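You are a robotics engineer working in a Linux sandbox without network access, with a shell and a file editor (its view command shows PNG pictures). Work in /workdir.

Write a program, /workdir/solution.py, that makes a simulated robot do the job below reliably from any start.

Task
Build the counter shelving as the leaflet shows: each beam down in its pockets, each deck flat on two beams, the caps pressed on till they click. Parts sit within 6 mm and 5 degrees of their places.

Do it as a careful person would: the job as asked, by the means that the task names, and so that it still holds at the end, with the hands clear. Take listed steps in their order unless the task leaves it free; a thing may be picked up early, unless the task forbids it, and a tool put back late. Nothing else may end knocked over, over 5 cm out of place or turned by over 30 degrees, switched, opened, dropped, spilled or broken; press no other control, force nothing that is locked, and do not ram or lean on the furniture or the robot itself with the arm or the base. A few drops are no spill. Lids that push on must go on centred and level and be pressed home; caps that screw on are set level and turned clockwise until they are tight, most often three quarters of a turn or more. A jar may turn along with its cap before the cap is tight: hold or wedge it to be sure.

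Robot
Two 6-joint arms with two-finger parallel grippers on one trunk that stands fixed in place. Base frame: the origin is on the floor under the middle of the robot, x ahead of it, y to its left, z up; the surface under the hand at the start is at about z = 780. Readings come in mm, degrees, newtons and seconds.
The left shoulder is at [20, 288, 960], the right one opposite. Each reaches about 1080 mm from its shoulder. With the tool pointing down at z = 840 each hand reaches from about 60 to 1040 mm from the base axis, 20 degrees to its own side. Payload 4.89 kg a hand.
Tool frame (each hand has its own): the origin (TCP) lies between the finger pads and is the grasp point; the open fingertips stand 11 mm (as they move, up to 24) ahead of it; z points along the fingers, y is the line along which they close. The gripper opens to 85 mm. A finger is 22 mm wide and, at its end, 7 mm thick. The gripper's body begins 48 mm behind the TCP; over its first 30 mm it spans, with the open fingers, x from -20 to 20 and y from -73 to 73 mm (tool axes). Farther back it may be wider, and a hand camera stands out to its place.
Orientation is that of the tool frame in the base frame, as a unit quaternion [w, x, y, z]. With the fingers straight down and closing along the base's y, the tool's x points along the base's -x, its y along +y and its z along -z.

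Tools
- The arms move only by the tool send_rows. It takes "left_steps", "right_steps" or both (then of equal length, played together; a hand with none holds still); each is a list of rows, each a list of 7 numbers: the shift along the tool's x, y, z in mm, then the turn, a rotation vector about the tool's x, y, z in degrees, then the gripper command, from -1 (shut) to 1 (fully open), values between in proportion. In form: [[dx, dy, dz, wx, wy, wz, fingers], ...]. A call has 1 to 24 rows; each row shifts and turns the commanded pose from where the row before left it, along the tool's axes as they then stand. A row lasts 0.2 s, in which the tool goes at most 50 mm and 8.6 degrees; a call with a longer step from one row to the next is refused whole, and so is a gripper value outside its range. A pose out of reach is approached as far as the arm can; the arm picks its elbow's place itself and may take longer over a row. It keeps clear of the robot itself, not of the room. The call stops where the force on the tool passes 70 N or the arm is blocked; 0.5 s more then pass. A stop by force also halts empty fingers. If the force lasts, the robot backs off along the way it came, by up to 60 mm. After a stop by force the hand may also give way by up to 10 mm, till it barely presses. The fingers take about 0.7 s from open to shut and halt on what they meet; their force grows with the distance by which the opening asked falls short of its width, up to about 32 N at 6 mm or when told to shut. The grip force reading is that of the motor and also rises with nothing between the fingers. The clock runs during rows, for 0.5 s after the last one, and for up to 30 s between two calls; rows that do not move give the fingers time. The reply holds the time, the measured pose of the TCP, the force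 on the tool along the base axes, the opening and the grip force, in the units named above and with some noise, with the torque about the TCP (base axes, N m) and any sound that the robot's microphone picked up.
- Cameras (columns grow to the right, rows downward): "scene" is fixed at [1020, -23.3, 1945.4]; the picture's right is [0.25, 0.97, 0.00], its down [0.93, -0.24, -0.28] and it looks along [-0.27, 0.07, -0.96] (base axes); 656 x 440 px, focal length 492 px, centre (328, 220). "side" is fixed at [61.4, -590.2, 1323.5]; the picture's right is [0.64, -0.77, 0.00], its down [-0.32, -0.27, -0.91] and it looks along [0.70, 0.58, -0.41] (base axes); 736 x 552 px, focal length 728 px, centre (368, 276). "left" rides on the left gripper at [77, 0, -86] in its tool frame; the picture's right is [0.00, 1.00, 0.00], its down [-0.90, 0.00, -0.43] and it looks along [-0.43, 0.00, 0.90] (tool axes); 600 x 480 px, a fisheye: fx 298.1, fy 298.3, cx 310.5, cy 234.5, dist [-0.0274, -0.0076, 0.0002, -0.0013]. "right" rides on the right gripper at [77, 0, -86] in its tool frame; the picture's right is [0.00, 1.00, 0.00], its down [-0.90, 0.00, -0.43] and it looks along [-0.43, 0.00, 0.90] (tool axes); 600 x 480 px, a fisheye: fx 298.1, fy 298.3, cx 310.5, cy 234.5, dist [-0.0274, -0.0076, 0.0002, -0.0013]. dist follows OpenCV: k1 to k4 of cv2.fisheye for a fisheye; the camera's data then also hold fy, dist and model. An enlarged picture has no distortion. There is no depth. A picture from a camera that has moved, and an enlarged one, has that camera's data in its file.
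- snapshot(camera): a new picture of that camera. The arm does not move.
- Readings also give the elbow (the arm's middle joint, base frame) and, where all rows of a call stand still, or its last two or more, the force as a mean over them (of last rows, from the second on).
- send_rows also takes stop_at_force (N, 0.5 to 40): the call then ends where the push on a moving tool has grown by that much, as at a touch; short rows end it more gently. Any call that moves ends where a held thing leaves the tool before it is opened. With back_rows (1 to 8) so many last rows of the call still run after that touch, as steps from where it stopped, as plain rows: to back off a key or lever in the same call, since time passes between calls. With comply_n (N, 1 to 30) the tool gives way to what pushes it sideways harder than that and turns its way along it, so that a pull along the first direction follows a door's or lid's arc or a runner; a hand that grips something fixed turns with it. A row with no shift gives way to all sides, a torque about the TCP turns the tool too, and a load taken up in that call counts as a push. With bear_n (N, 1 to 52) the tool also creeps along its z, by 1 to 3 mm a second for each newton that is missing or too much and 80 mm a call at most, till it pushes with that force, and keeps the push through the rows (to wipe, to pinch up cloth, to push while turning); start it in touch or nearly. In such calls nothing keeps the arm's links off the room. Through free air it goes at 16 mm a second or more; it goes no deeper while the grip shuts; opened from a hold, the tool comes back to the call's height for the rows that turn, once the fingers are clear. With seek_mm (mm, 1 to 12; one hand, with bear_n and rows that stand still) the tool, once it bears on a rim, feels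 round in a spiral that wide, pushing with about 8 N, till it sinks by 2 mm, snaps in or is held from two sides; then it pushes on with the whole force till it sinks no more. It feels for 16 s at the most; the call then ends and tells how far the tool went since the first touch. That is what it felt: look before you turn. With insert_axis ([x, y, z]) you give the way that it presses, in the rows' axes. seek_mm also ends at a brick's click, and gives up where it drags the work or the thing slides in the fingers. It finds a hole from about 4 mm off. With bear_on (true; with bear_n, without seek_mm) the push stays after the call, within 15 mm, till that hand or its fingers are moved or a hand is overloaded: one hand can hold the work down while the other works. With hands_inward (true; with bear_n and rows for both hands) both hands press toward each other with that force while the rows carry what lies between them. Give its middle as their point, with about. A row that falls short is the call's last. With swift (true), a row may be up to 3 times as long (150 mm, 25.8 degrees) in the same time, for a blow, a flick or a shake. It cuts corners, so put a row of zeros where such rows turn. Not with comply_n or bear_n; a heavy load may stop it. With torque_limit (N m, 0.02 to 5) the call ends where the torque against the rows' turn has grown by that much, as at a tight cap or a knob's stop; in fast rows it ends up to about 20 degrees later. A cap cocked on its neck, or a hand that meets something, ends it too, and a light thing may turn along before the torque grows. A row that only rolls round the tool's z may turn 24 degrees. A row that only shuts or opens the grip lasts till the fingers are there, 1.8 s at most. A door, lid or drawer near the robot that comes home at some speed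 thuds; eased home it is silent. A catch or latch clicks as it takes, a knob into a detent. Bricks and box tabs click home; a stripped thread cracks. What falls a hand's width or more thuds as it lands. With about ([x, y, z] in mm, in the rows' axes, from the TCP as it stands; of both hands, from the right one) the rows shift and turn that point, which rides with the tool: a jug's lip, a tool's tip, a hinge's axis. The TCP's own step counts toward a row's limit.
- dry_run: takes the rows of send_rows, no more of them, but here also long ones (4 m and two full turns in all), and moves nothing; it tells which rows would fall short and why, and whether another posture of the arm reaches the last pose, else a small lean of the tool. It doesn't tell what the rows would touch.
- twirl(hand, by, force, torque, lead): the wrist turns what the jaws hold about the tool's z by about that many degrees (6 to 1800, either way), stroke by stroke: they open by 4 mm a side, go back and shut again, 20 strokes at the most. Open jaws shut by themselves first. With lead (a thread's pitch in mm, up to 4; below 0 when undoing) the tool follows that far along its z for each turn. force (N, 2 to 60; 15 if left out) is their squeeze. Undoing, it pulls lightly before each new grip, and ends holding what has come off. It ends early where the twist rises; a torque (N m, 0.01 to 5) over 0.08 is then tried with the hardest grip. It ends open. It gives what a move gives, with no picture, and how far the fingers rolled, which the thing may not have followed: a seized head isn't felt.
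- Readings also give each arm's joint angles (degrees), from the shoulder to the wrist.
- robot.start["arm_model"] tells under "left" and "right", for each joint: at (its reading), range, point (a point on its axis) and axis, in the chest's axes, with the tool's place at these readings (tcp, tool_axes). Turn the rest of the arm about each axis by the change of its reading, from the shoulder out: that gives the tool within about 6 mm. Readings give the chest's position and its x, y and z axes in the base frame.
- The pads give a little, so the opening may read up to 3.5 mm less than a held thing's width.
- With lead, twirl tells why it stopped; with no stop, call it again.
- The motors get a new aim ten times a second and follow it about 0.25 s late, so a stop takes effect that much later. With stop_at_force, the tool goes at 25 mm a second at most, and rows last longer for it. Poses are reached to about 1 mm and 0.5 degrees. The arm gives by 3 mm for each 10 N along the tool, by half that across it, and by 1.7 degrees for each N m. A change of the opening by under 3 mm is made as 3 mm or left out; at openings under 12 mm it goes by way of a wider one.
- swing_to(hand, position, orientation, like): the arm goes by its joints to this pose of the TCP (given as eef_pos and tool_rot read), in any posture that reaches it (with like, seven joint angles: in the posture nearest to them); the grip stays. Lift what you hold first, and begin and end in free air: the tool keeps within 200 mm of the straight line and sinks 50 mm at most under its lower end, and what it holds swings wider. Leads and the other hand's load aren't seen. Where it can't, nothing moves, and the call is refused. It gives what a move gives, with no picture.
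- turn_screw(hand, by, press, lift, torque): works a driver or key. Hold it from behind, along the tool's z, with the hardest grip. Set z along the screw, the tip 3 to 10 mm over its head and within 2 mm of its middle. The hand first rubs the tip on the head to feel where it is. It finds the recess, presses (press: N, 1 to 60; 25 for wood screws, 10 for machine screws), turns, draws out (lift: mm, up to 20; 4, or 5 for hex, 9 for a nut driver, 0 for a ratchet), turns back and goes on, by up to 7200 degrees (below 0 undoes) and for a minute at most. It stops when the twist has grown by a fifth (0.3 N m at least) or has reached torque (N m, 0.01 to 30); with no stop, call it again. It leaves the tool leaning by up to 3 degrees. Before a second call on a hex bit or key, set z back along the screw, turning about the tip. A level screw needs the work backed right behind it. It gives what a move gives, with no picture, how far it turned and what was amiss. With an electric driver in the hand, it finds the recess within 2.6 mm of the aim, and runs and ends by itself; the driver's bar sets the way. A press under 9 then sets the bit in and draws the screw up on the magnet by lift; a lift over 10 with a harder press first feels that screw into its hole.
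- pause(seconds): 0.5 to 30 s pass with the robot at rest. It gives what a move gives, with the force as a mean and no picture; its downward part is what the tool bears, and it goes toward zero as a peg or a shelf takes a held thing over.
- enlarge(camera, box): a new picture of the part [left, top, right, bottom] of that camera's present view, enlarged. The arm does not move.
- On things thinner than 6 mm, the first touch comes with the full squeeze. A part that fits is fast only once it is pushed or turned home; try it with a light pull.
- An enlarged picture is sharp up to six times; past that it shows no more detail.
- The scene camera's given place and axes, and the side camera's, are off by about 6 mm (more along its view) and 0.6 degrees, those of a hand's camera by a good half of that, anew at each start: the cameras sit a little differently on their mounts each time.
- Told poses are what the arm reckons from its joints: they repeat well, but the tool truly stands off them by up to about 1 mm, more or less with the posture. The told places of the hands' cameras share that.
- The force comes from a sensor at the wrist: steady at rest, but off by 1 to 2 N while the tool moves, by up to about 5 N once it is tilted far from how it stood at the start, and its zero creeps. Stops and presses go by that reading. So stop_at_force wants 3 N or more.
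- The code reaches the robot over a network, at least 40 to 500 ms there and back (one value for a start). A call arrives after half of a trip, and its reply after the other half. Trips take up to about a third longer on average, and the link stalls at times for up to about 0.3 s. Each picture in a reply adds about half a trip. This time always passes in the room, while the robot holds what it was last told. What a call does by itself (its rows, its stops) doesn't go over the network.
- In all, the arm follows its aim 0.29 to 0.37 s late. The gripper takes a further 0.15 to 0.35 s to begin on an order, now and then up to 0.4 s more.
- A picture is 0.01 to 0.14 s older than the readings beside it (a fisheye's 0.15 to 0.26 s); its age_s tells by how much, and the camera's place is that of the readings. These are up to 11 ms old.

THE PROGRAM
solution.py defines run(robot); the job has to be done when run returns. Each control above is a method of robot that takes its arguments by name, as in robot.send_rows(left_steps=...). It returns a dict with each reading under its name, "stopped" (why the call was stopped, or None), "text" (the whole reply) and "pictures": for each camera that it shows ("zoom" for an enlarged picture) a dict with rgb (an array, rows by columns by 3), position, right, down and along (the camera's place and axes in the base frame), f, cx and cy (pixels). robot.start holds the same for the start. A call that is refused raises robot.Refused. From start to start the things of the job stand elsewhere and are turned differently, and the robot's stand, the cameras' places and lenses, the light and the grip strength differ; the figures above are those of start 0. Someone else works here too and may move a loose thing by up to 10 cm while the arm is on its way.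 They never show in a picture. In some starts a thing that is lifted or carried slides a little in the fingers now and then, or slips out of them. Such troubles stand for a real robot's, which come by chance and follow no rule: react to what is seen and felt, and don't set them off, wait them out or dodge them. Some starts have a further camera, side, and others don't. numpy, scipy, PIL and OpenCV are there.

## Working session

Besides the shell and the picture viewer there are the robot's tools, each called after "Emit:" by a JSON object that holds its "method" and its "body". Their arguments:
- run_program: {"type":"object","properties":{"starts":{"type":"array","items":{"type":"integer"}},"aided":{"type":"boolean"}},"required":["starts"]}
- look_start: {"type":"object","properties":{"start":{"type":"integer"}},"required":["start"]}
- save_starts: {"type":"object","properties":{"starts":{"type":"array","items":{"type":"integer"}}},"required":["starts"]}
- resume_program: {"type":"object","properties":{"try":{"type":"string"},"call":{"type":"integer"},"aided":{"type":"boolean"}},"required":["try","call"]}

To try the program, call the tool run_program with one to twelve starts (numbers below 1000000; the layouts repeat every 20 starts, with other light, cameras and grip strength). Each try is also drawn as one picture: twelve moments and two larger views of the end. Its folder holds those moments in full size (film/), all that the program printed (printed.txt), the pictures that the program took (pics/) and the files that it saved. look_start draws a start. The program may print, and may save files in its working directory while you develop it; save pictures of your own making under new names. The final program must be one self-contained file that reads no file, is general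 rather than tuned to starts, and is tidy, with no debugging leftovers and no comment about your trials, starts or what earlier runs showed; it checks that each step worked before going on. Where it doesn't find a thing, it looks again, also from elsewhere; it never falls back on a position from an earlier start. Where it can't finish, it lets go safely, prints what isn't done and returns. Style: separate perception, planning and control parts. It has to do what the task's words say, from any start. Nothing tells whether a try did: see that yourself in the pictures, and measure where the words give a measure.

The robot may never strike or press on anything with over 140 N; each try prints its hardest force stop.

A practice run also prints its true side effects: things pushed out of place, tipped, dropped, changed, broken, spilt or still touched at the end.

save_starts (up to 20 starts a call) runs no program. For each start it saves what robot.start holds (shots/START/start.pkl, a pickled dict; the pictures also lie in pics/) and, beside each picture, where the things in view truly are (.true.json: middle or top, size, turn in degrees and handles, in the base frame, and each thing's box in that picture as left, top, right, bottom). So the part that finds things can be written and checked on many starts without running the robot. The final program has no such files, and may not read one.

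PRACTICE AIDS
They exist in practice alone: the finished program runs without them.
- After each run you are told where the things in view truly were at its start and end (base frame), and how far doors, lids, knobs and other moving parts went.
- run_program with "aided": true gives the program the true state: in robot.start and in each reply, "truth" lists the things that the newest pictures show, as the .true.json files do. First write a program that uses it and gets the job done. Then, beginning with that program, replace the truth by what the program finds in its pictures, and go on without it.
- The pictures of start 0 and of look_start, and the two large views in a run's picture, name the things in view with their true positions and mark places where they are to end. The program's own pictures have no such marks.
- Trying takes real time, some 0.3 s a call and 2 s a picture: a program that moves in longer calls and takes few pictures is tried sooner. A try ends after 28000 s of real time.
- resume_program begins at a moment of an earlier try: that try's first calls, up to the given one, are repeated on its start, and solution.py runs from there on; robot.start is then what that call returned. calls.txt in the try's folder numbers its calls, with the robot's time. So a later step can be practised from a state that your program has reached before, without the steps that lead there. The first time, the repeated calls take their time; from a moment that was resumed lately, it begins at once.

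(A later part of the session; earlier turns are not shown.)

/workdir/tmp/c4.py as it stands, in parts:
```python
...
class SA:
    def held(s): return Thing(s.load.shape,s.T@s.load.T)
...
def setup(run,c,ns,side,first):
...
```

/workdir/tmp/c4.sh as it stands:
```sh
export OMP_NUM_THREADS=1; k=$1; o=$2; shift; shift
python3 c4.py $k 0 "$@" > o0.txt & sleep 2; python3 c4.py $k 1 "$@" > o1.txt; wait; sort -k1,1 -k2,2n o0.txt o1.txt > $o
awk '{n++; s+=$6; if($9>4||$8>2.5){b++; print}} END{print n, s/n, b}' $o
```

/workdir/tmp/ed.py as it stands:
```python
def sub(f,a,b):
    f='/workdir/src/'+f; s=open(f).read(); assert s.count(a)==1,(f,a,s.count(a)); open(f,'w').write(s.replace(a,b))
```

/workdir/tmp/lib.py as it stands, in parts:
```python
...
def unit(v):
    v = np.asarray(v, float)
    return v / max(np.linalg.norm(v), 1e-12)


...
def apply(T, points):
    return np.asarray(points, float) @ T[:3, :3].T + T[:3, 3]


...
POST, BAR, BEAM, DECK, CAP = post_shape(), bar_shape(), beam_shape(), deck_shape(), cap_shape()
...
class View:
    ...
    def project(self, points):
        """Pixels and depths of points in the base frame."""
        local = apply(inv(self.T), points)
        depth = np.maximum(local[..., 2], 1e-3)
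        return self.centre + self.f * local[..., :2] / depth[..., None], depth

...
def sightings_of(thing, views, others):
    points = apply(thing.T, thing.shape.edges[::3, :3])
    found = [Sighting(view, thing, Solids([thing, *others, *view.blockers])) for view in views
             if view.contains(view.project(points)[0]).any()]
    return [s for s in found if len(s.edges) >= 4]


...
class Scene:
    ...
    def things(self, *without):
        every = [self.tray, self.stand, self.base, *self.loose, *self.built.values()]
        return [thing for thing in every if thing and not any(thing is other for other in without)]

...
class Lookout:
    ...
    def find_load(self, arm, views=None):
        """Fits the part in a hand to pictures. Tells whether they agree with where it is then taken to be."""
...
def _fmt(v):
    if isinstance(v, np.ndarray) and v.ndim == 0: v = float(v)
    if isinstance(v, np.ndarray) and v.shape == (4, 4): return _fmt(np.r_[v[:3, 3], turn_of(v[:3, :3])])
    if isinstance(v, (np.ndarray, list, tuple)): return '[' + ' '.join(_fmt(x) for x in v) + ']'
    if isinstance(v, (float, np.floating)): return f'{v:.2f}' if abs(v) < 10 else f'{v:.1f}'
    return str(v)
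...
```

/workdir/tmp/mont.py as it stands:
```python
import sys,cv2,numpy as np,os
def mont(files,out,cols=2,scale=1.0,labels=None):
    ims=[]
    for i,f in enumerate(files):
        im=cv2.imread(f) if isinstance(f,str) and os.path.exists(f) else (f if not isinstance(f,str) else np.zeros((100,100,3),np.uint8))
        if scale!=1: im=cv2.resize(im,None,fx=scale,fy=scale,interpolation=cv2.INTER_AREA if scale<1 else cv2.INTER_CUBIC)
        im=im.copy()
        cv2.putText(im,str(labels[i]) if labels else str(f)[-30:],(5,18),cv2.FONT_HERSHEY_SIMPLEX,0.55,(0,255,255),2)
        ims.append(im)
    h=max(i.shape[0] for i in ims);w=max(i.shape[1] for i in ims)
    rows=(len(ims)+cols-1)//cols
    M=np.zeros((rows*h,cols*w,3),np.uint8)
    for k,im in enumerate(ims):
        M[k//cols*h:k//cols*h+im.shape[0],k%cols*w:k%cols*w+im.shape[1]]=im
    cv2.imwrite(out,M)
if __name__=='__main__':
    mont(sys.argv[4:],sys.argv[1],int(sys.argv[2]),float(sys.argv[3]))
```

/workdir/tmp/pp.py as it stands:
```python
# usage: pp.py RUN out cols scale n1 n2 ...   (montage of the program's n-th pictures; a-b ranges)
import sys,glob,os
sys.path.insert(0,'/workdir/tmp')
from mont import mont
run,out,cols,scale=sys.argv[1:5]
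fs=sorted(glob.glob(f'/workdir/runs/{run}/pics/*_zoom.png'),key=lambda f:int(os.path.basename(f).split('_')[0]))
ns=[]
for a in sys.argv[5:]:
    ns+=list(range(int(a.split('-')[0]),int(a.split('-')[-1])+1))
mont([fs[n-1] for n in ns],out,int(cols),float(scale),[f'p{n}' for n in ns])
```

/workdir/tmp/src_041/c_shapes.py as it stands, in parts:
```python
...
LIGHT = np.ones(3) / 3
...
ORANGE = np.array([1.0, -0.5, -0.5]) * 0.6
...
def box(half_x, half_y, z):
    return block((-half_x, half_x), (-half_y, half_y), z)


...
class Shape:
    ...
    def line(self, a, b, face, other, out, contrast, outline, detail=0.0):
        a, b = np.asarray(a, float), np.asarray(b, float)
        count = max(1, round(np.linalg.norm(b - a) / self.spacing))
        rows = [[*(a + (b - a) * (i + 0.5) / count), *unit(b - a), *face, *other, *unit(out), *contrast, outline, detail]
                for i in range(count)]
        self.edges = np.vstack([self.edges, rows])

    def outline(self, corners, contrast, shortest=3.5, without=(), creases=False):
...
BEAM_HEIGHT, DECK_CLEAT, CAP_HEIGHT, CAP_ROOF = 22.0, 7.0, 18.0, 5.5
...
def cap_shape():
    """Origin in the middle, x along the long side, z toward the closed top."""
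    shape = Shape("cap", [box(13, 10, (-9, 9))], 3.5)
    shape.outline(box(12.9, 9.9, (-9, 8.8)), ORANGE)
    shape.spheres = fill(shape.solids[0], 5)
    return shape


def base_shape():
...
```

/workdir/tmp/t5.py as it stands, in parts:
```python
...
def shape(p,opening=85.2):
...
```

```bash
cd /workdir/tmp; cat > e.py <<'E'
from ed import sub
sub('c_shapes.py','''    shape.outline(box(12.9, 9.9, (-9, 8.8)), ORANGE)
''','''    shape.outline(box(12.9, 9.9, (-9, 8.8)), ORANGE)
    for (out, along), side, up in itertools.product(((13 * X, 8 * Y), (10 * Y, 11 * X)), (-1, 1), (-Z, Z)):
        seam = side * out + (CAP_HEIGHT / 2 - CAP_ROOF) * Z + 0.25 * up
        shape.line(seam - along, seam + along, side * unit(out), side * unit(out), -up, LIGHT, False, 0.7)
''')
E
python3 e.py; time bash c4.sh cap cap_new.txt 030 041; paste cap_old.txt cap_new.txt | awk '{print $1,$2,$4,$5,$6,$7,$8,$9,"|",$15,$16,$17,$18}' | grep -e start132 -e start136
```

```text
030_start109 685 271 3 1 0.76 71 0.9 4.1
030_start109 689 274 3 1 0.76 71 0.9 4.1
041_start127 911 344 1 0 0.78 34 2.5 4.9
041_start132 796 287 3 1 0.62 49 3.0 1.5
041_start135 797 308 1 0 0.78 19 7.4 2.5
142 0.675563 5
041_start132 674 1 0 0.74 22 0.6 0.0 | 0.77 34 0.6 0.0
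041_start132 678 2 0 0.58 28 0.3 0.0 | 0.58 28 0.3 0.0
041_start132 683 3 1 0.74 60 0.6 1.9 | 0.75 72 0.8 1.1
041_start132 687 3 1 0.70 62 0.6 2.2 | 0.73 72 0.6 1.4
041_start132 710 1 0 0.74 23 0.7 0.0 | 0.76 31 0.8 0.0
041_start132 714 2 1 0.62 31 1.3 3.2 | 0.62 31 1.3 3.2
041_start132 717 2 1 0.62 32 1.2 3.8 | 0.62 32 1.2 3.8
041_start132 722 3 1 0.65 50 2.1 5.2 | 0.68 63 0.9 2.5
041_start132 747 1 0 0.74 16 0.7 0.0 | 0.74 16 0.7 0.0
041_start132 752 2 0 0.56 23 0.2 0.0 | 0.56 23 0.2 0.0
041_start132 757 3 1 0.77 54 0.7 0.3 | 0.77 54 0.7 0.3
041_start132 784 1 0 0.70 22 0.7 0.0 | 0.77 33 0.7 0.0
041_start132 788 2 1 0.61 29 2.2 2.3 | 0.61 29 2.2 2.3
041_start132 791 2 1 0.58 32 2.2 1.7 | 0.58 32 2.2 1.7
041_start132 796 3 1 0.58 38 2.8 3.8 | 0.62 49 3.0 1.5
041_start132 800 3 1 0.70 56 2.1 0.9 | 0.73 67 2.4 0.2
041_start132 804 3 1 0.60 33 3.5 28.6 | 0.60 48 1.6 0.9
041_start132 808 2 1 0.67 30 2.2 1.3 | 0.67 30 2.2 1.3
041_start132 812 3 1 0.74 50 2.3 0.4 | 0.77 61 2.4 0.1
041_start132 816 3 1 0.61 38 2.4 28.6 | 0.62 49 2.1 0.8
041_start132 820 3 1 0.71 56 2.1 0.4 | 0.73 66 2.1 0.2
041_start132 824 2 1 0.66 33 1.4 0.1 | 0.66 33 1.4 0.1
041_start132 828 3 1 0.77 51 2.4 0.6 | 0.79 62 2.5 0.3
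041_start132 832 2 1 0.68 33 2.0 3.2 | 0.68 33 2.0 3.2
041_start132 845 2 0 0.52 23 0.6 0.0 | 0.52 23 0.6 0.0
041_start132 848 2 0 0.53 24 0.5 0.0 | 0.53 24 0.5 0.0
041_start132 853 3 1 0.71 57 1.4 1.6 | 0.73 67 1.4 1.0
041_start136 609 1 0 0.69 21 0.5 0.1 | 0.66 26 0.6 0.1
041_start136 613 2 0 0.61 28 0.6 0.0 | 0.61 28 0.6 0.0
041_start136 618 3 1 0.74 60 0.8 2.2 | 0.75 70 1.0 3.0
041_start136 622 3 1 0.71 58 0.7 2.3 | 0.74 69 1.0 3.2
041_start136 649 1 0 0.72 20 0.3 0.0 | 0.72 20 0.3 0.0
041_start136 654 2 0 0.72 29 0.3 0.0 | 0.72 29 0.3 0.0
041_start136 657 2 0 0.72 30 0.5 0.0 | 0.72 30 0.5 0.0
041_start136 662 3 1 0.77 56 0.3 0.7 | 0.77 56 0.3 0.7
041_start136 689 1 0 0.71 22 0.6 0.0 | 0.75 31 0.7 0.0
041_start136 693 2 1 0.75 40 0.6 2.4 | 0.75 40 0.6 2.4
041_start136 696 2 1 0.74 39 0.4 2.5 | 0.74 39 0.4 2.5
041_start136 701 3 1 0.75 61 0.9 2.0 | 0.78 71 0.9 1.9
041_start136 725 1 0 0.61 19 0.3 0.0 | 0.69 30 0.4 0.0
041_start136 729 2 0 0.55 26 0.4 0.0 | 0.55 26 0.4 0.0
041_start136 734 3 1 0.66 36 3.4 28.0 | 0.62 49 1.7 0.4
041_start136 738 3 1 0.72 48 1.9 1.3 | 0.76 60 2.0 1.8
041_start136 742 2 1 0.65 33 1.1 0.5 | 0.65 33 1.1 0.5
041_start136 746 3 1 0.69 54 1.5 0.7 | 0.72 65 1.6 1.7
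041_start136 750 2 1 0.65 33 1.1 0.3 | 0.65 33 1.1 0.3
041_start136 754 3 1 0.68 46 1.9 1.2 | 0.73 58 2.1 1.7
041_start136 758 2 1 0.65 33 1.0 0.7 | 0.65 33 1.0 0.7
041_start136 766 2 0 0.50 22 0.6 0.0 | 0.50 22 0.6 0.0
041_start136 771 3 1 0.69 50 1.2 0.6 | 0.73 61 1.2 1.4
041_start136 775 3 1 0.67 50 1.7 0.5 | 0.71 61 1.7 0.8
real	0m31.987s
user	1m0.612s
sys	0m0.487s
```

```bash
cd /workdir; grep -v '  post' runs/041_start135/log.txt | sed -n '/^c22[0-9]/,/^c31[0-9]/p' | grep -v shelving | cut -c1-150 | head -60; echo; grep -v '  post' runs/041_start127/log.txt | sed -n '/^c64[0-9]/,/^c72[0-9]/p' | grep -v shelving | cut -c1-150 | head -50
```

```text
c220 p76 t530 lifted 7.90 [1.10 0.00 -1.90]
c221 p77 t530 load 1 False 0.78 49.9 [-0.03 -0.40 0.08 0.02 -0.00 -0.01]
c221 p77 t530 INSERT rear beam of level 1 1.52
c224 p77 t544 watched True [-289.8 48.1 181.0]
c226 p79 t544 load 2 True 0.82 125.6 [0.23 1.15 -0.34 0.06 -0.78 0.07]
c226 p79 t544 align [-1.20 1.10 1.15] 1.20 False
c232 p82 t556 load 3 True 0.72 133.5 [0.33 -0.20 -1.64 0.16 -0.91 -0.06]
c232 p82 t556 align [-0.02 1.66 0.85] 0.90 True
c237 p85 t562 load 3 True 0.75 139.6 [-0.14 -0.01 0.23 0.04 -0.03 -0.05]
c237 p85 t562 align [0.41 -0.17 -0.11] 0.29 True
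c242 p88 t567 load 3 True 0.74 132.7 [-1.75 -0.11 -0.55 0.03 -0.02 0.03]
c246 p88 t582 TROUBLE the rear beam of level 1 has slid too far in the fingers
c246 p88 t582 STAGE [830.0 -76.2 791.0 -0.00 -0.00 -90.0]
c249 p89 t595 load 1 False 0.79 45.0 [0.00 0.25 0.02 -0.03 -0.00 -0.02]
c251 p89 t601 put down stopped in row 12 (right hand): the force on the tool changed by as much as was asked; the commanded pose now lies on the row's
c253 p89 t605 CHECKPOINT built 4 real 752 cpu 83 MB 655
c258 p91 t635 inspect beam [830.3 -76.4 790.1] [0.71 0.70 0.68] [[2.58 0.91] [2.57 0.91] [2.58 0.91]]
c258 p91 t635 MOVE Pick beam [829.7 -75.8 792.5 1.12 -0.24 -89.9] left 4.20 [-12.0 -0.00 17.5 180.0 0.00 0.00]
c261 p92 t645 glance 0.79 64.8 [0.04 -0.00 -0.10] 0.16
c263 p92 t650 approach None [0.11 0.17 -0.24 -0.03 0.08 0.08] [0.90 -0.40 -0.20]
c264 p92 t652 shut 7.90 8 [0.80 -0.30 -0.20] 29.0
c265 p92 t655 lifted 7.90 [1.20 0.20 -1.30]
c266 p93 t655 load 1 False 0.77 51.1 [0.15 0.45 -0.13 -0.02 0.00 0.17]
c266 p93 t655 INSERT rear beam of level 1 0.00
c269 p93 t668 watched True [-265.6 0.75 239.8]
c271 p95 t668 load 2 True 0.81 123.5 [0.63 -0.44 -3.09 0.09 -0.37 -0.17]
c271 p95 t668 align [-1.92 -1.47 1.30] 0.47 True
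c274 p97 t671 load 2 True 0.81 122.4 [0.13 -0.25 -1.12 0.05 -0.10 0.14]
c274 p97 t671 align [0.26 -0.33 -0.27] 0.35 True
c280 p100 t683 load 3 True 0.78 144.4 [-0.34 0.10 0.35 -0.33 0.03 -0.07]
c280 p100 t683 align [-0.48 -2.35 0.56] 0.61 True
c285 p103 t689 load 3 True 0.80 153.2 [-1.27 -0.25 -0.52 -0.33 0.14 -0.07]
c288 p103 t702 TROUBLE the rear beam of level 1 has slid too far in the fingers
c288 p103 t702 STAGE [830.0 -31.2 791.0 0.00 0.00 90.0]
c291 p104 t713 load 1 False 0.77 52.1 [-0.00 -0.03 -0.05 0.00 -0.00 0.04]
c293 p104 t719 put down stopped in row 13 (left hand): the force on the tool changed by as much as was asked; the commanded pose now lies on the row's
c295 p104 t723 CHECKPOINT built 4 real 919 cpu 110 MB 655
c300 p106 t762 inspect beam [830.4 -30.7 788.1] [0.81 0.79 0.78] [[5.21 0.79] [5.21 0.77] [5.21 0.80]]
c300 p106 t762 MOVE Pick beam [831.2 -26.8 791.5 -0.66 0.01 89.8] left 6.00 [-24.0 -0.00 17.5 180.0 0.00 0.00]
c305 p107 t783 glance 0.86 70.5 [-1.05 0.15 -0.26] 0.38
c307 p107 t788 approach None [1.06 0.18 -0.18 0.11 0.27 -0.10] [1.30 -0.20 -0.20]
c308 p107 t790 shut 7.90 8 [1.60 -0.30 0.00] 29.0
c309 p107 t794 lifted 7.90 [1.00 0.00 -1.30]
c310 p108 t794 load 1 False 0.71 49.3 [-0.00 -0.18 -0.17 -0.01 0.00 0.03]

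c642 p236 t1523 SEATED deck of level 2 0.76 111.4 [-0.27 0.70 0.50 0.16 0.05 0.51]
c642 p236 t1523 CHECKPOINT built 10 real 2344 cpu 402 MB 662
c648 p238 t1538 inspect beam [775.6 -229.6 800.2] [0.58 0.61 0.69] [[1.90 179.0] [10.1 1.68] [20.8 1.47]]
c648 p238 t1538 MOVE Pick beam [775.6 -208.8 800.3 -22.5 -20.9 88.2] right 35.8 [-15.8 0.00 24.9 0.00 140.0 0.00]
c651 p239 t1545 glance 0.87 71.7 [-0.20 0.31 0.23] 0.32
c653 p239 t1549 approach None [0.63 1.05 -0.33 0.18 0.04 0.20] [-1.50 -2.40 1.90]
c654 p239 t1550 shut 8.00 8 [-0.90 -2.30 2.20] 44.0
c655 p239 t1554 lifted 8.00 [-0.90 -1.90 0.90]
c656 p240 t1554 load 1 False 0.64 22.4 [-0.02 -0.20 -0.14 -0.01 -0.00 0.13]
c656 p240 t1554 INSERT rear beam of level 3 0.00
c658 p240 t1563 watched True [-301.2 51.7 91.9]
c660 p242 t1563 load 2 True 0.83 119.0 [0.99 0.08 -0.26 0.07 -0.83 -0.05]
c660 p242 t1563 align [1.25 -0.41 -0.35] 0.94 False
c665 p245 t1567 load 3 True 0.75 123.2 [1.66 0.36 0.71 -0.05 -0.44 0.17]
c665 p245 t1567 align [-0.17 -1.24 -0.44] 0.74 False
c670 p248 t1572 load 3 True 0.74 124.5 [-0.07 -0.09 0.14 0.03 0.08 0.15]
c670 p248 t1572 align [0.23 -0.19 0.52] 0.23 False
c675 p251 t1576 load 3 True 0.80 130.6 [-1.66 -0.05 -0.71 0.13 -0.28 -0.47]
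c675 p251 t1576 align [0.23 1.72 0.63] 0.78 False
c677 p251 t1580 descend 6 True [-0.70 -0.28 -0.44] [-2.70 -2.20 1.50] [0.13 0.14 -0.15]
c681 p253 t1584 SEATED rear beam of level 3 0.44 70.5 [-0.03 0.09 3.08 0.00 -0.48 0.56]
c688 p256 t1600 SEATED rear beam of level 3 0.23 66.9 [-0.05 0.56 -2.71 -0.00 1.05 -0.28]
c688 p256 t1600 found beam [[[697.9 96.6 993.0] 0.85]]
c688 p256 t1600 TROUBLE the rear beam of level 3 isn't in its place
c688 p256 t1600 CHECKPOINT built 10 real 2457 cpu 411 MB 662
c692 p258 t1617 inspect beam [697.9 96.6 993.0] [0.73 0.71 0.67] [[0.56 2.42] [0.57 2.41] [1.55 8.33]]
c692 p258 t1617 MOVE Pick beam [697.7 96.9 992.6 13.8 -11.2 89.5] right 4.90 [17.1 0.00 19.3 179.0 0.00 -18.8]
c696 p259 t1635 glance 0.82 65.8 [-0.13 -0.11 0.18] 0.19
c698 p259 t1640 approach None [-0.16 0.23 -0.24 0.14 -0.25 -0.15] [-1.20 -0.50 1.00]
c699 p259 t1641 shut 8.00 8 [-1.00 -0.30 1.00] 43.8
c701 p259 t1646 lifted 8.00 [-0.80 0.10 -0.40]
c702 p260 t1646 load 1 False 0.63 45.1 [0.00 -0.15 -0.00 0.00 -0.00 0.28]
c702 p260 t1646 INSERT rear beam of level 3 0.00
c706 p260 t1661 watched True [-290.5 50.0 132.5]
c708 p262 t1661 load 2 True 0.73 138.3 [0.14 0.31 -2.42 -0.04 -6.67 -0.28]
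c708 p262 t1661 align [-0.43 0.38 0.64] 6.76 True
c711 p264 t1664 load 2 True 0.72 134.8 [0.89 -0.37 -0.16 0.06 -0.26 -0.06]
c711 p264 t1664 align [0.13 1.46 -0.20] 0.61 True
c716 p267 t1668 load 3 True 0.74 177.3 [1.80 0.59 0.16 0.07 -0.68 -0.04]
c716 p267 t1668 align [-0.24 2.01 -0.22] 0.55 True
```

```bash
cd /workdir; python3 tmp/pp.py 041_start127 tmp/m.png 3 0.8 237 238 249-252
```

```text
(no output)
```

View /workdir/tmp/m.png

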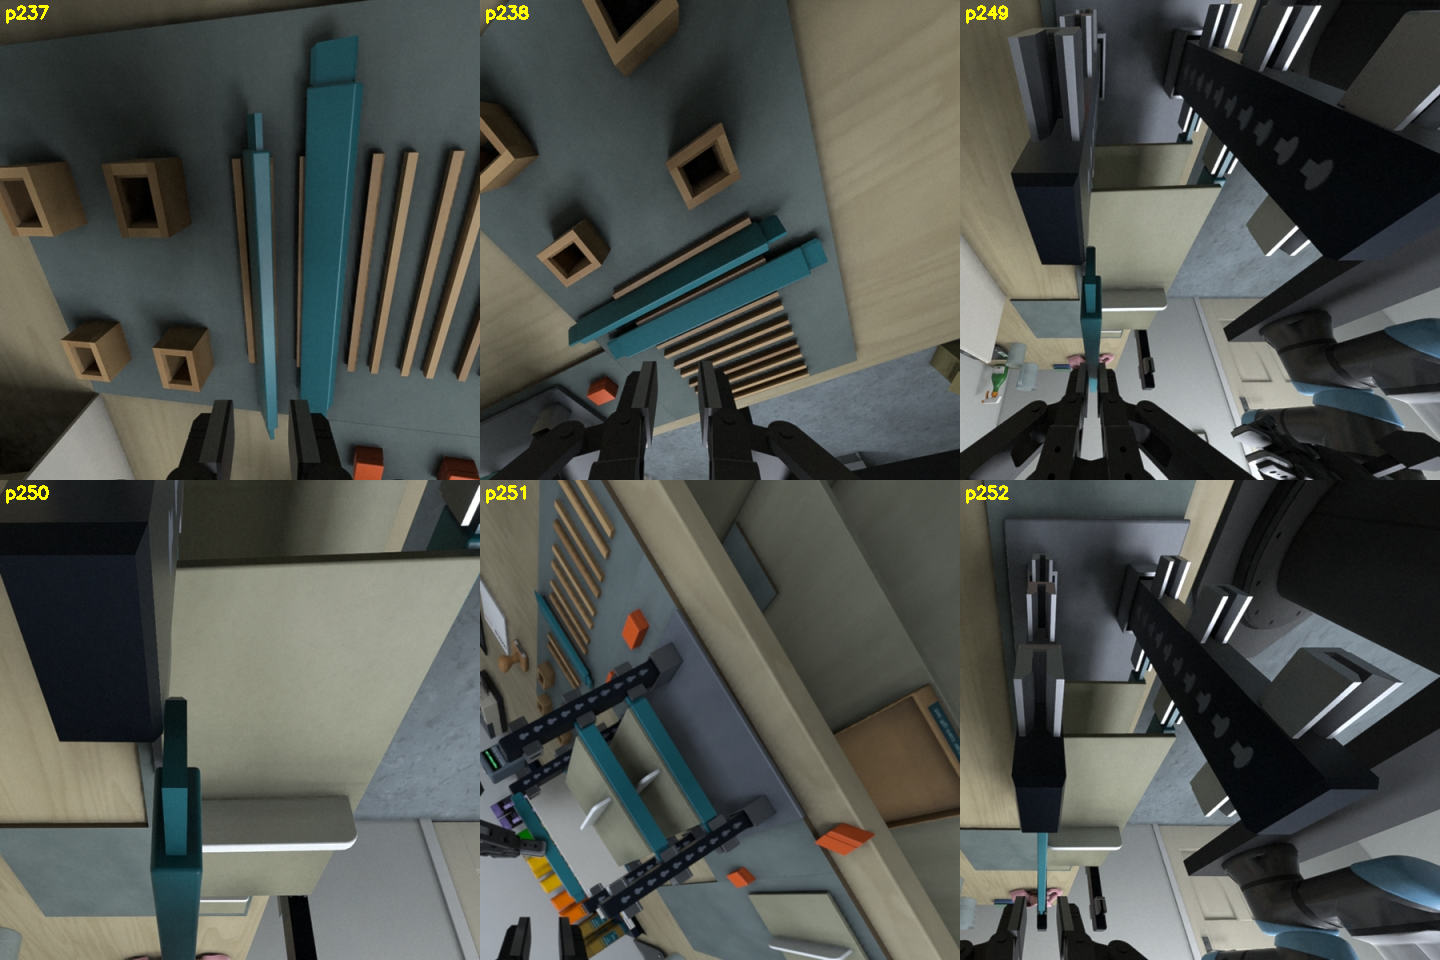

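```bash
cd /workdir; cat tmp/pp.py; grep -E '^c(66[0-9]|67[0-9]|68[0-8]) ' runs/041_start127/log.txt | cut -c1-120; python3 tmp/pp.py 041_start127 tmp/m.png 4 0.6 243-248 251-256
```

```text
# usage: pp.py RUN out cols scale n1 n2 ...   (montage of the program's n-th pictures; a-b ranges)
import sys,glob,os
sys.path.insert(0,'/workdir/tmp')
from mont import mont
run,out,cols,scale=sys.argv[1:5]
fs=sorted(glob.glob(f'/workdir/runs/{run}/pics/*_zoom.png'),key=lambda f:int(os.path.basename(f).split('_')[0]))
ns=[]
for a in sys.argv[5:]:
    ns+=list(range(int(a.split('-')[0]),int(a.split('-')[-1])+1))
mont([fs[n-1] for n in ns],out,int(cols),float(scale),[f'p{n}' for n in ns])
c660 p242 t1563 shelving 0.72 215.0 [-0.25 0.26 -1.18 -0.09 -0.03 0.01]
c660 p242 t1563 shelving 0.69 600.4 [-0.12 -0.23 1.03 -0.04 0.12 0.21]
c660 p242 t1563   post 1 1 0.70 97.8 [0.68 0.30 -0.02]
c660 p242 t1563   post 1 -1 0.73 94.4 [0.97 -0.04 0.13]
c660 p242 t1563   post -1 1 0.74 158.3 [0.90 0.12 0.27]
c660 p242 t1563   post -1 -1 0.80 137.2 [0.46 -0.01 0.41]
c660 p242 t1563 load 2 True 0.83 119.0 [0.99 0.08 -0.26 0.07 -0.83 -0.05]
c660 p242 t1563 align [1.25 -0.41 -0.35] 0.94 False
c665 p245 t1567 shelving 0.66 347.2 [-0.23 -0.06 0.20 -0.01 0.02 -0.08]
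c665 p245 t1567 shelving 0.71 614.2 [0.08 -0.29 0.88 -0.03 0.10 0.29]
c665 p245 t1567   post 1 1 0.71 92.3 [0.57 0.36 -0.03]
c665 p245 t1567   post 1 -1 0.74 127.7 [0.84 -0.05 0.09]
c665 p245 t1567   post -1 1 0.73 160.2 [0.82 0.11 0.26]
c665 p245 t1567   post -1 -1 0.80 186.3 [0.54 -0.08 0.43]
c665 p245 t1567 load 3 True 0.75 123.2 [1.66 0.36 0.71 -0.05 -0.44 0.17]
c665 p245 t1567 align [-0.17 -1.24 -0.44] 0.74 False
c670 p248 t1572 shelving 0.67 393.4 [0.26 -0.27 0.06 -0.05 0.01 0.04]
c670 p248 t1572 shelving 0.70 613.1 [-0.19 -0.07 0.77 0.00 0.09 0.25]
c670 p248 t1572   post 1 1 0.73 77.7 [0.53 0.37 -0.03]
c670 p248 t1572   post 1 -1 0.73 134.3 [0.73 -0.12 0.07]
c670 p248 t1572   post -1 1 0.77 169.1 [0.78 0.10 0.27]
c670 p248 t1572   post -1 -1 0.79 226.0 [0.56 0.01 0.40]
c670 p248 t1572 load 3 True 0.74 124.5 [-0.07 -0.09 0.14 0.03 0.08 0.15]
c670 p248 t1572 align [0.23 -0.19 0.52] 0.23 False
c675 p251 t1576 shelving 0.58 262.6 [-0.01 -0.47 0.03 -0.06 0.03 -0.03]
c675 p251 t1576 shelving 0.61 539.3 [-0.11 0.33 0.66 0.07 0.09 0.25]
c675 p251 t1576   post 1 1 0.67 59.5 [0.47 0.50 -0.03]
c675 p251 t1576   post 1 -1 0.39 51.0 [0.73 -0.12 0.07]
c675 p251 t1576   post -1 1 0.77 171.8 [0.84 0.06 0.29]
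c675 p251 t1576   post -1 -1 0.78 221.9 [0.61 0.03 0.41]
c675 p251 t1576 load 3 True 0.80 130.6 [-1.66 -0.05 -0.71 0.13 -0.28 -0.47]
c675 p251 t1576 align [0.23 1.72 0.63] 0.78 False
c677 p251 t1580 descend 6 True [-0.70 -0.28 -0.44] [-2.70 -2.20 1.50] [0.13 0.14 -0.15]
c681 p253 t1584 shelving 0.68 289.2 [-0.15 0.58 -0.19 0.02 -0.05 0.09]
c681 p253 t1584 shelving 0.70 614.1 [0.12 -0.35 0.65 -0.01 0.09 0.12]
c681 p253 t1584   post 1 1 0.72 75.7 [0.51 0.15 -0.03]
c681 p253 t1584   post 1 -1 0.72 102.2 [0.69 -0.27 0.06]
c681 p253 t1584   post -1 1 0.76 149.9 [0.89 0.13 0.31]
c681 p253 t1584   post -1 -1 0.79 231.8 [0.64 -0.02 0.44]
c681 p253 t1584 SEATED rear beam of level 3 0.44 70.5 [-0.03 0.09 3.08 0.00 -0.48 0.56]
c688 p256 t1600 shelving 0.70 961.3 [0.15 -1.18 0.10 -0.04 0.01 -0.12]
c688 p256 t1600 shelving not in view
c688 p256 t1600   post 1 1 0.79 202.0 [0.37 -0.77 0.04]
c688 p256 t1600   post 1 -1 0.73 166.7 [0.53 0.10 0.11]
c688 p256 t1600   post -1 1 0.80 93.6 [0.71 0.06 0.38]
c688 p256 t1600   post -1 -1 0.72 108.0 [0.59 0.27 0.45]
c688 p256 t1600 SEATED rear beam of level 3 0.23 66.9 [-0.05 0.56 -2.71 -0.00 1.05 -0.28]
c688 p256 t1600 found beam [[[697.9 96.6 993.0] 0.85]]
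c688 p256 t1600 TROUBLE the rear beam of level 3 isn't in its place
c688 p256 t1600 CHECKPOINT built 10 real 2457 cpu 411 MB 662
```

View /workdir/tmp/m.png

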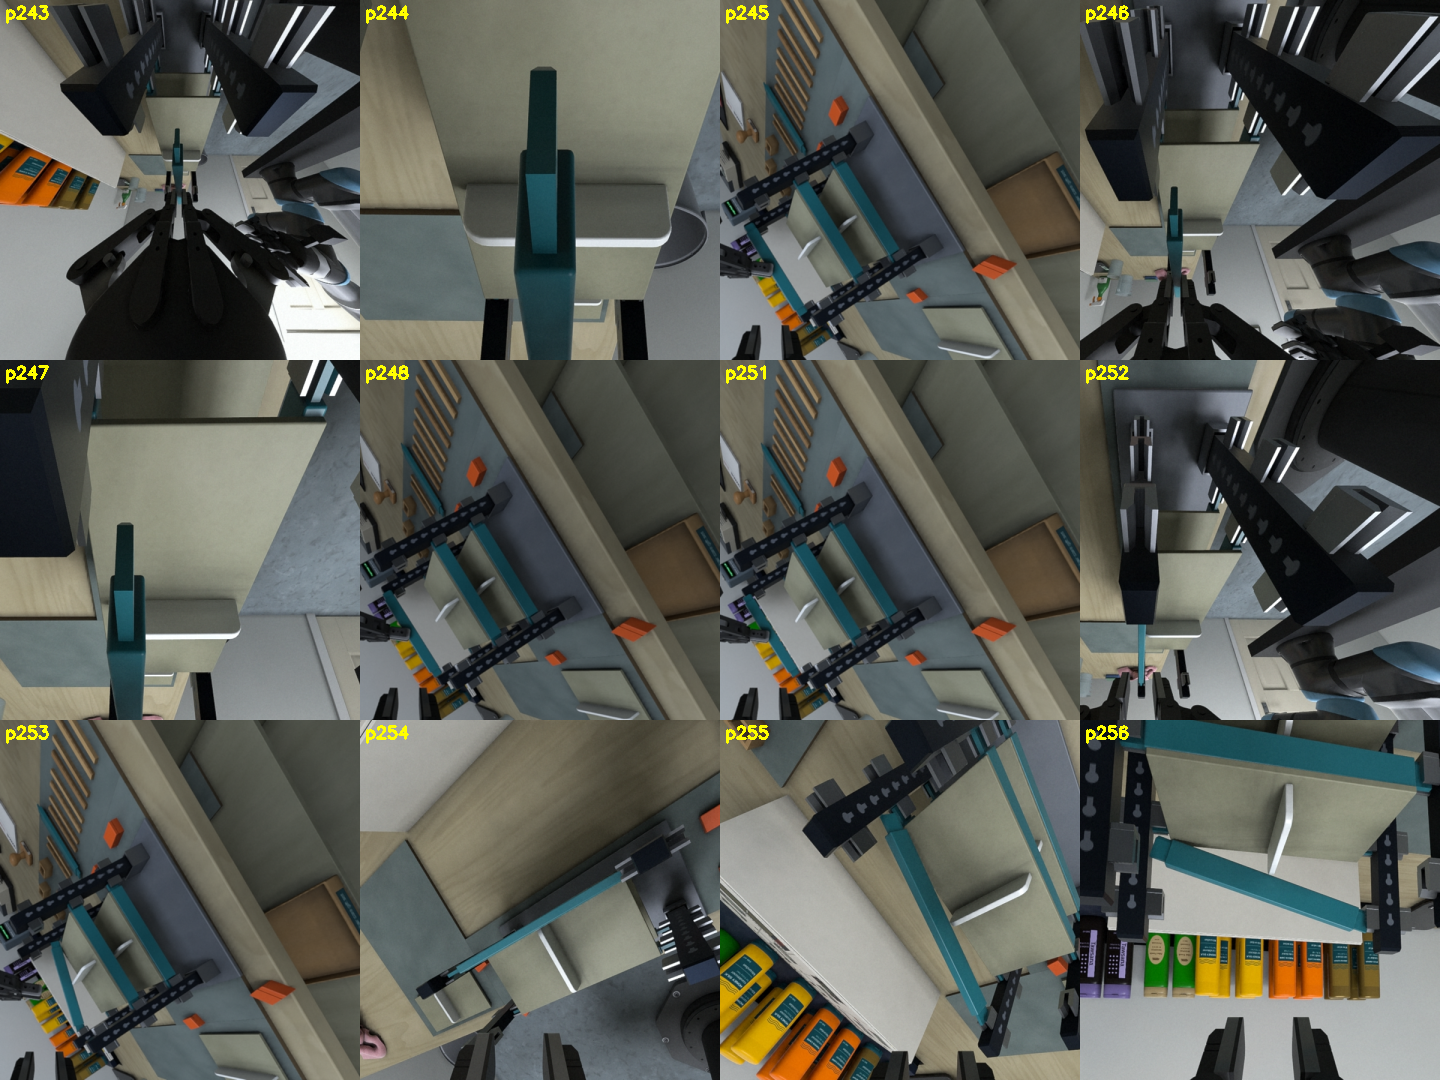

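```bash
cd /workdir/tmp; cat > t21.py <<'E'
from c4 import *
run='041_start127'
ims=[]
for c,ns in ((670,[246,247,248]),(675,[249,250,251])):
    lo,arm,vs=setup(run,c,ns,'right',240); lo.find_load(arm,vs); sc=lo.scene
    print(lib._fmt(arm.T),lib._fmt(arm.held().T))
    for v in (vs[0],vs[2]):
        im=(255*(v.rgb/255.)**0.7).astype(np.uint8); k=1.2; im=cv2.resize(im,None,fx=k,fy=k)
        for t in [*sc.built.values(),arm.held()]:
            for s in sightings_of(t,[v],sc.things(t)):
                for uv in v.project(apply(t.T,s.edges[:,:3]))[0]: cv2.circle(im,tuple((uv*k).round().astype(int)),1,(0,255,0) if t.shape is POST else (255,0,0),-1)
        ims.append(im)
cv2.imwrite('m.png',np.vstack([np.hstack(ims[:2]),np.hstack(ims[2:])])[:,:,::-1])
E
OMP_NUM_THREADS=1 python3 t21.py; sed -n '668,680p' ../runs/041_start127/calls.txt | cut -c1-250
```

```text
[683.5 83.1 1068.2 -104.8 104.8 37.1] [683.5 100.6 1043.7 0.02 0.22 90.3]
[698.4 82.9 1068.9 -104.7 105.1 36.6] [698.6 98.9 1043.3 -0.03 -0.03 89.5]
668 1571.6 s enlarge
669 1571.8 s enlarge
670 1571.9 s enlarge
671 1573.6 s send_rows
672 1575.5 s send_rows
673 1575.6 s enlarge
674 1575.8 s enlarge
675 1575.9 s enlarge
676 1577.5 s send_rows
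677 1580.5 s send_rows
678 1581.8 s send_rows
679 1584.1 s send_rows
680 1584.2 s enlarge
```

View /workdir/tmp/m.png

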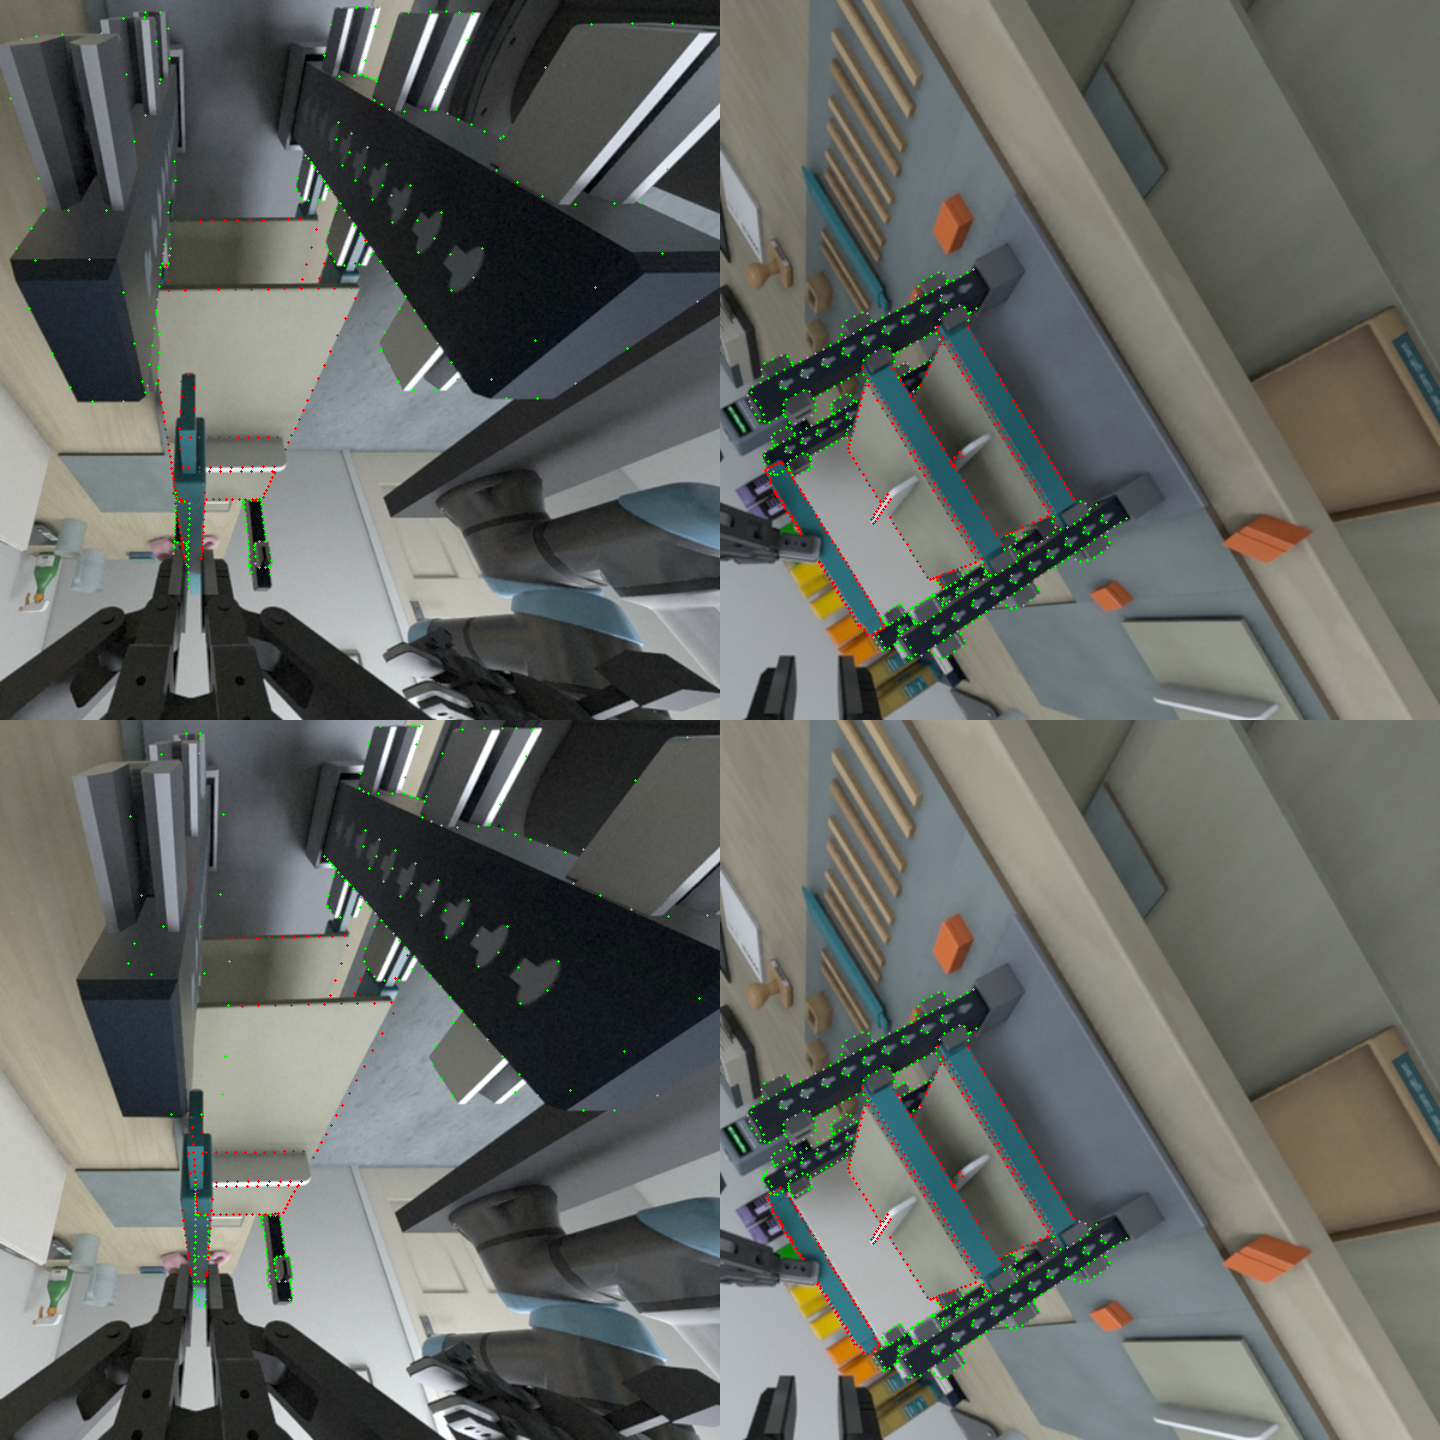

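```bash
cd /workdir; for r in runs/0{28,29,30,41}_*; do awk -v r=$r '/INSERT/{s=$5" "$6" "$9} /descend 6/ && s~/beam/{gsub(/[][]/,""); print substr(r,6),$1,s,"h",$9,"F",$10,$11,$12,"tz",$15}' $r/log.txt; done > tmp/o0.txt; wc -l tmp/o0.txt; awk '{t=$NF<0?-$NF:$NF; if(t>0.06)print}' tmp/o0.txt; grep -h TROUBLE runs/0{28,29,30,41}_*/log.txt | cut -d' ' -f5- | sed -e 's/level [0-9]/level/; s/front\|rear\|left\|right//g' | cut -c1-60 | sort | uniq -c | sort -rn
```

```text
97 tmp/o0.txt
028_start104 c499 rear beam 3 h 0.28 F -1.80 3.00 0.90 tz -0.22
028_start111 c206 rear beam 1 h -3.22 F 2.30 0.60 5.30 tz -0.18
028_start111 c468 front beam 3 h -0.16 F 4.70 -2.60 4.40 tz 0.20
028_start111 c507 rear beam 3 h 0.05 F -3.00 0.00 1.00 tz -0.28
028_start114 c528 rear beam 3 h -0.32 F -1.30 2.00 0.70 tz -0.07
028_start114 c567 front beam 3 h -0.04 F -1.30 2.30 0.20 tz -0.07
028_start118 c407 front beam 2 h -0.05 F 0.10 2.60 4.10 tz -0.42
028_start118 c520 rear beam 3 h 0.48 F -1.70 1.30 1.60 tz -0.10
029_start102 c235 rear beam 1 h -0.08 F -1.30 -0.10 0.10 tz 0.07
029_start102 c400 front beam 2 h 0.01 F -1.00 0.10 -0.80 tz 0.07
030_start137 c673 rear beam 3 h -0.43 F 2.70 -0.10 0.20 tz 0.16
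030_start137 c715 front beam 3 h -0.18 F 2.80 -0.70 0.00 tz 0.20
041_start120 c328 rear beam 1 h 0.02 F -0.50 0.60 1.50 tz 0.07
041_start127 c677 rear beam 3 h -0.44 F -2.70 -2.20 1.50 tz -0.15
041_start127 c794 front beam 3 h -0.00 F -2.40 0.10 3.30 tz -0.13
041_start135 c380 front beam 1 h 0.30 F 2.40 0.10 -1.00 tz -0.07
041_start135 c458 rear beam 2 h 0.06 F 2.50 -0.20 -0.50 tz -0.10
041_start135 c572 rear beam 3 h 0.87 F 3.70 -0.50 -0.40 tz -0.21
041_start135 c613 front beam 3 h -2.16 F 3.80 -1.00 -0.80 tz -0.23
     30 a cap has moved
     12 the fingers didn't shut on a post
     10 the  beam of level has slid too far in the fingers
      9 the  hand met something
      5 a part has slipped out of the  hand
      4 the   cap doesn't go in
      4 send_rows was refused: row 2 steps farther than a row can; n
      3 the fingers met something on the way to a post
      2 a post has moved
      1 the fingers met something on the way to a deck
      1 the  beam of level isn't in its place
      1 send_rows was refused: row 21 steps farther than a row can; 
      1 send_rows was refused: row 13 steps farther than a row can; 
```

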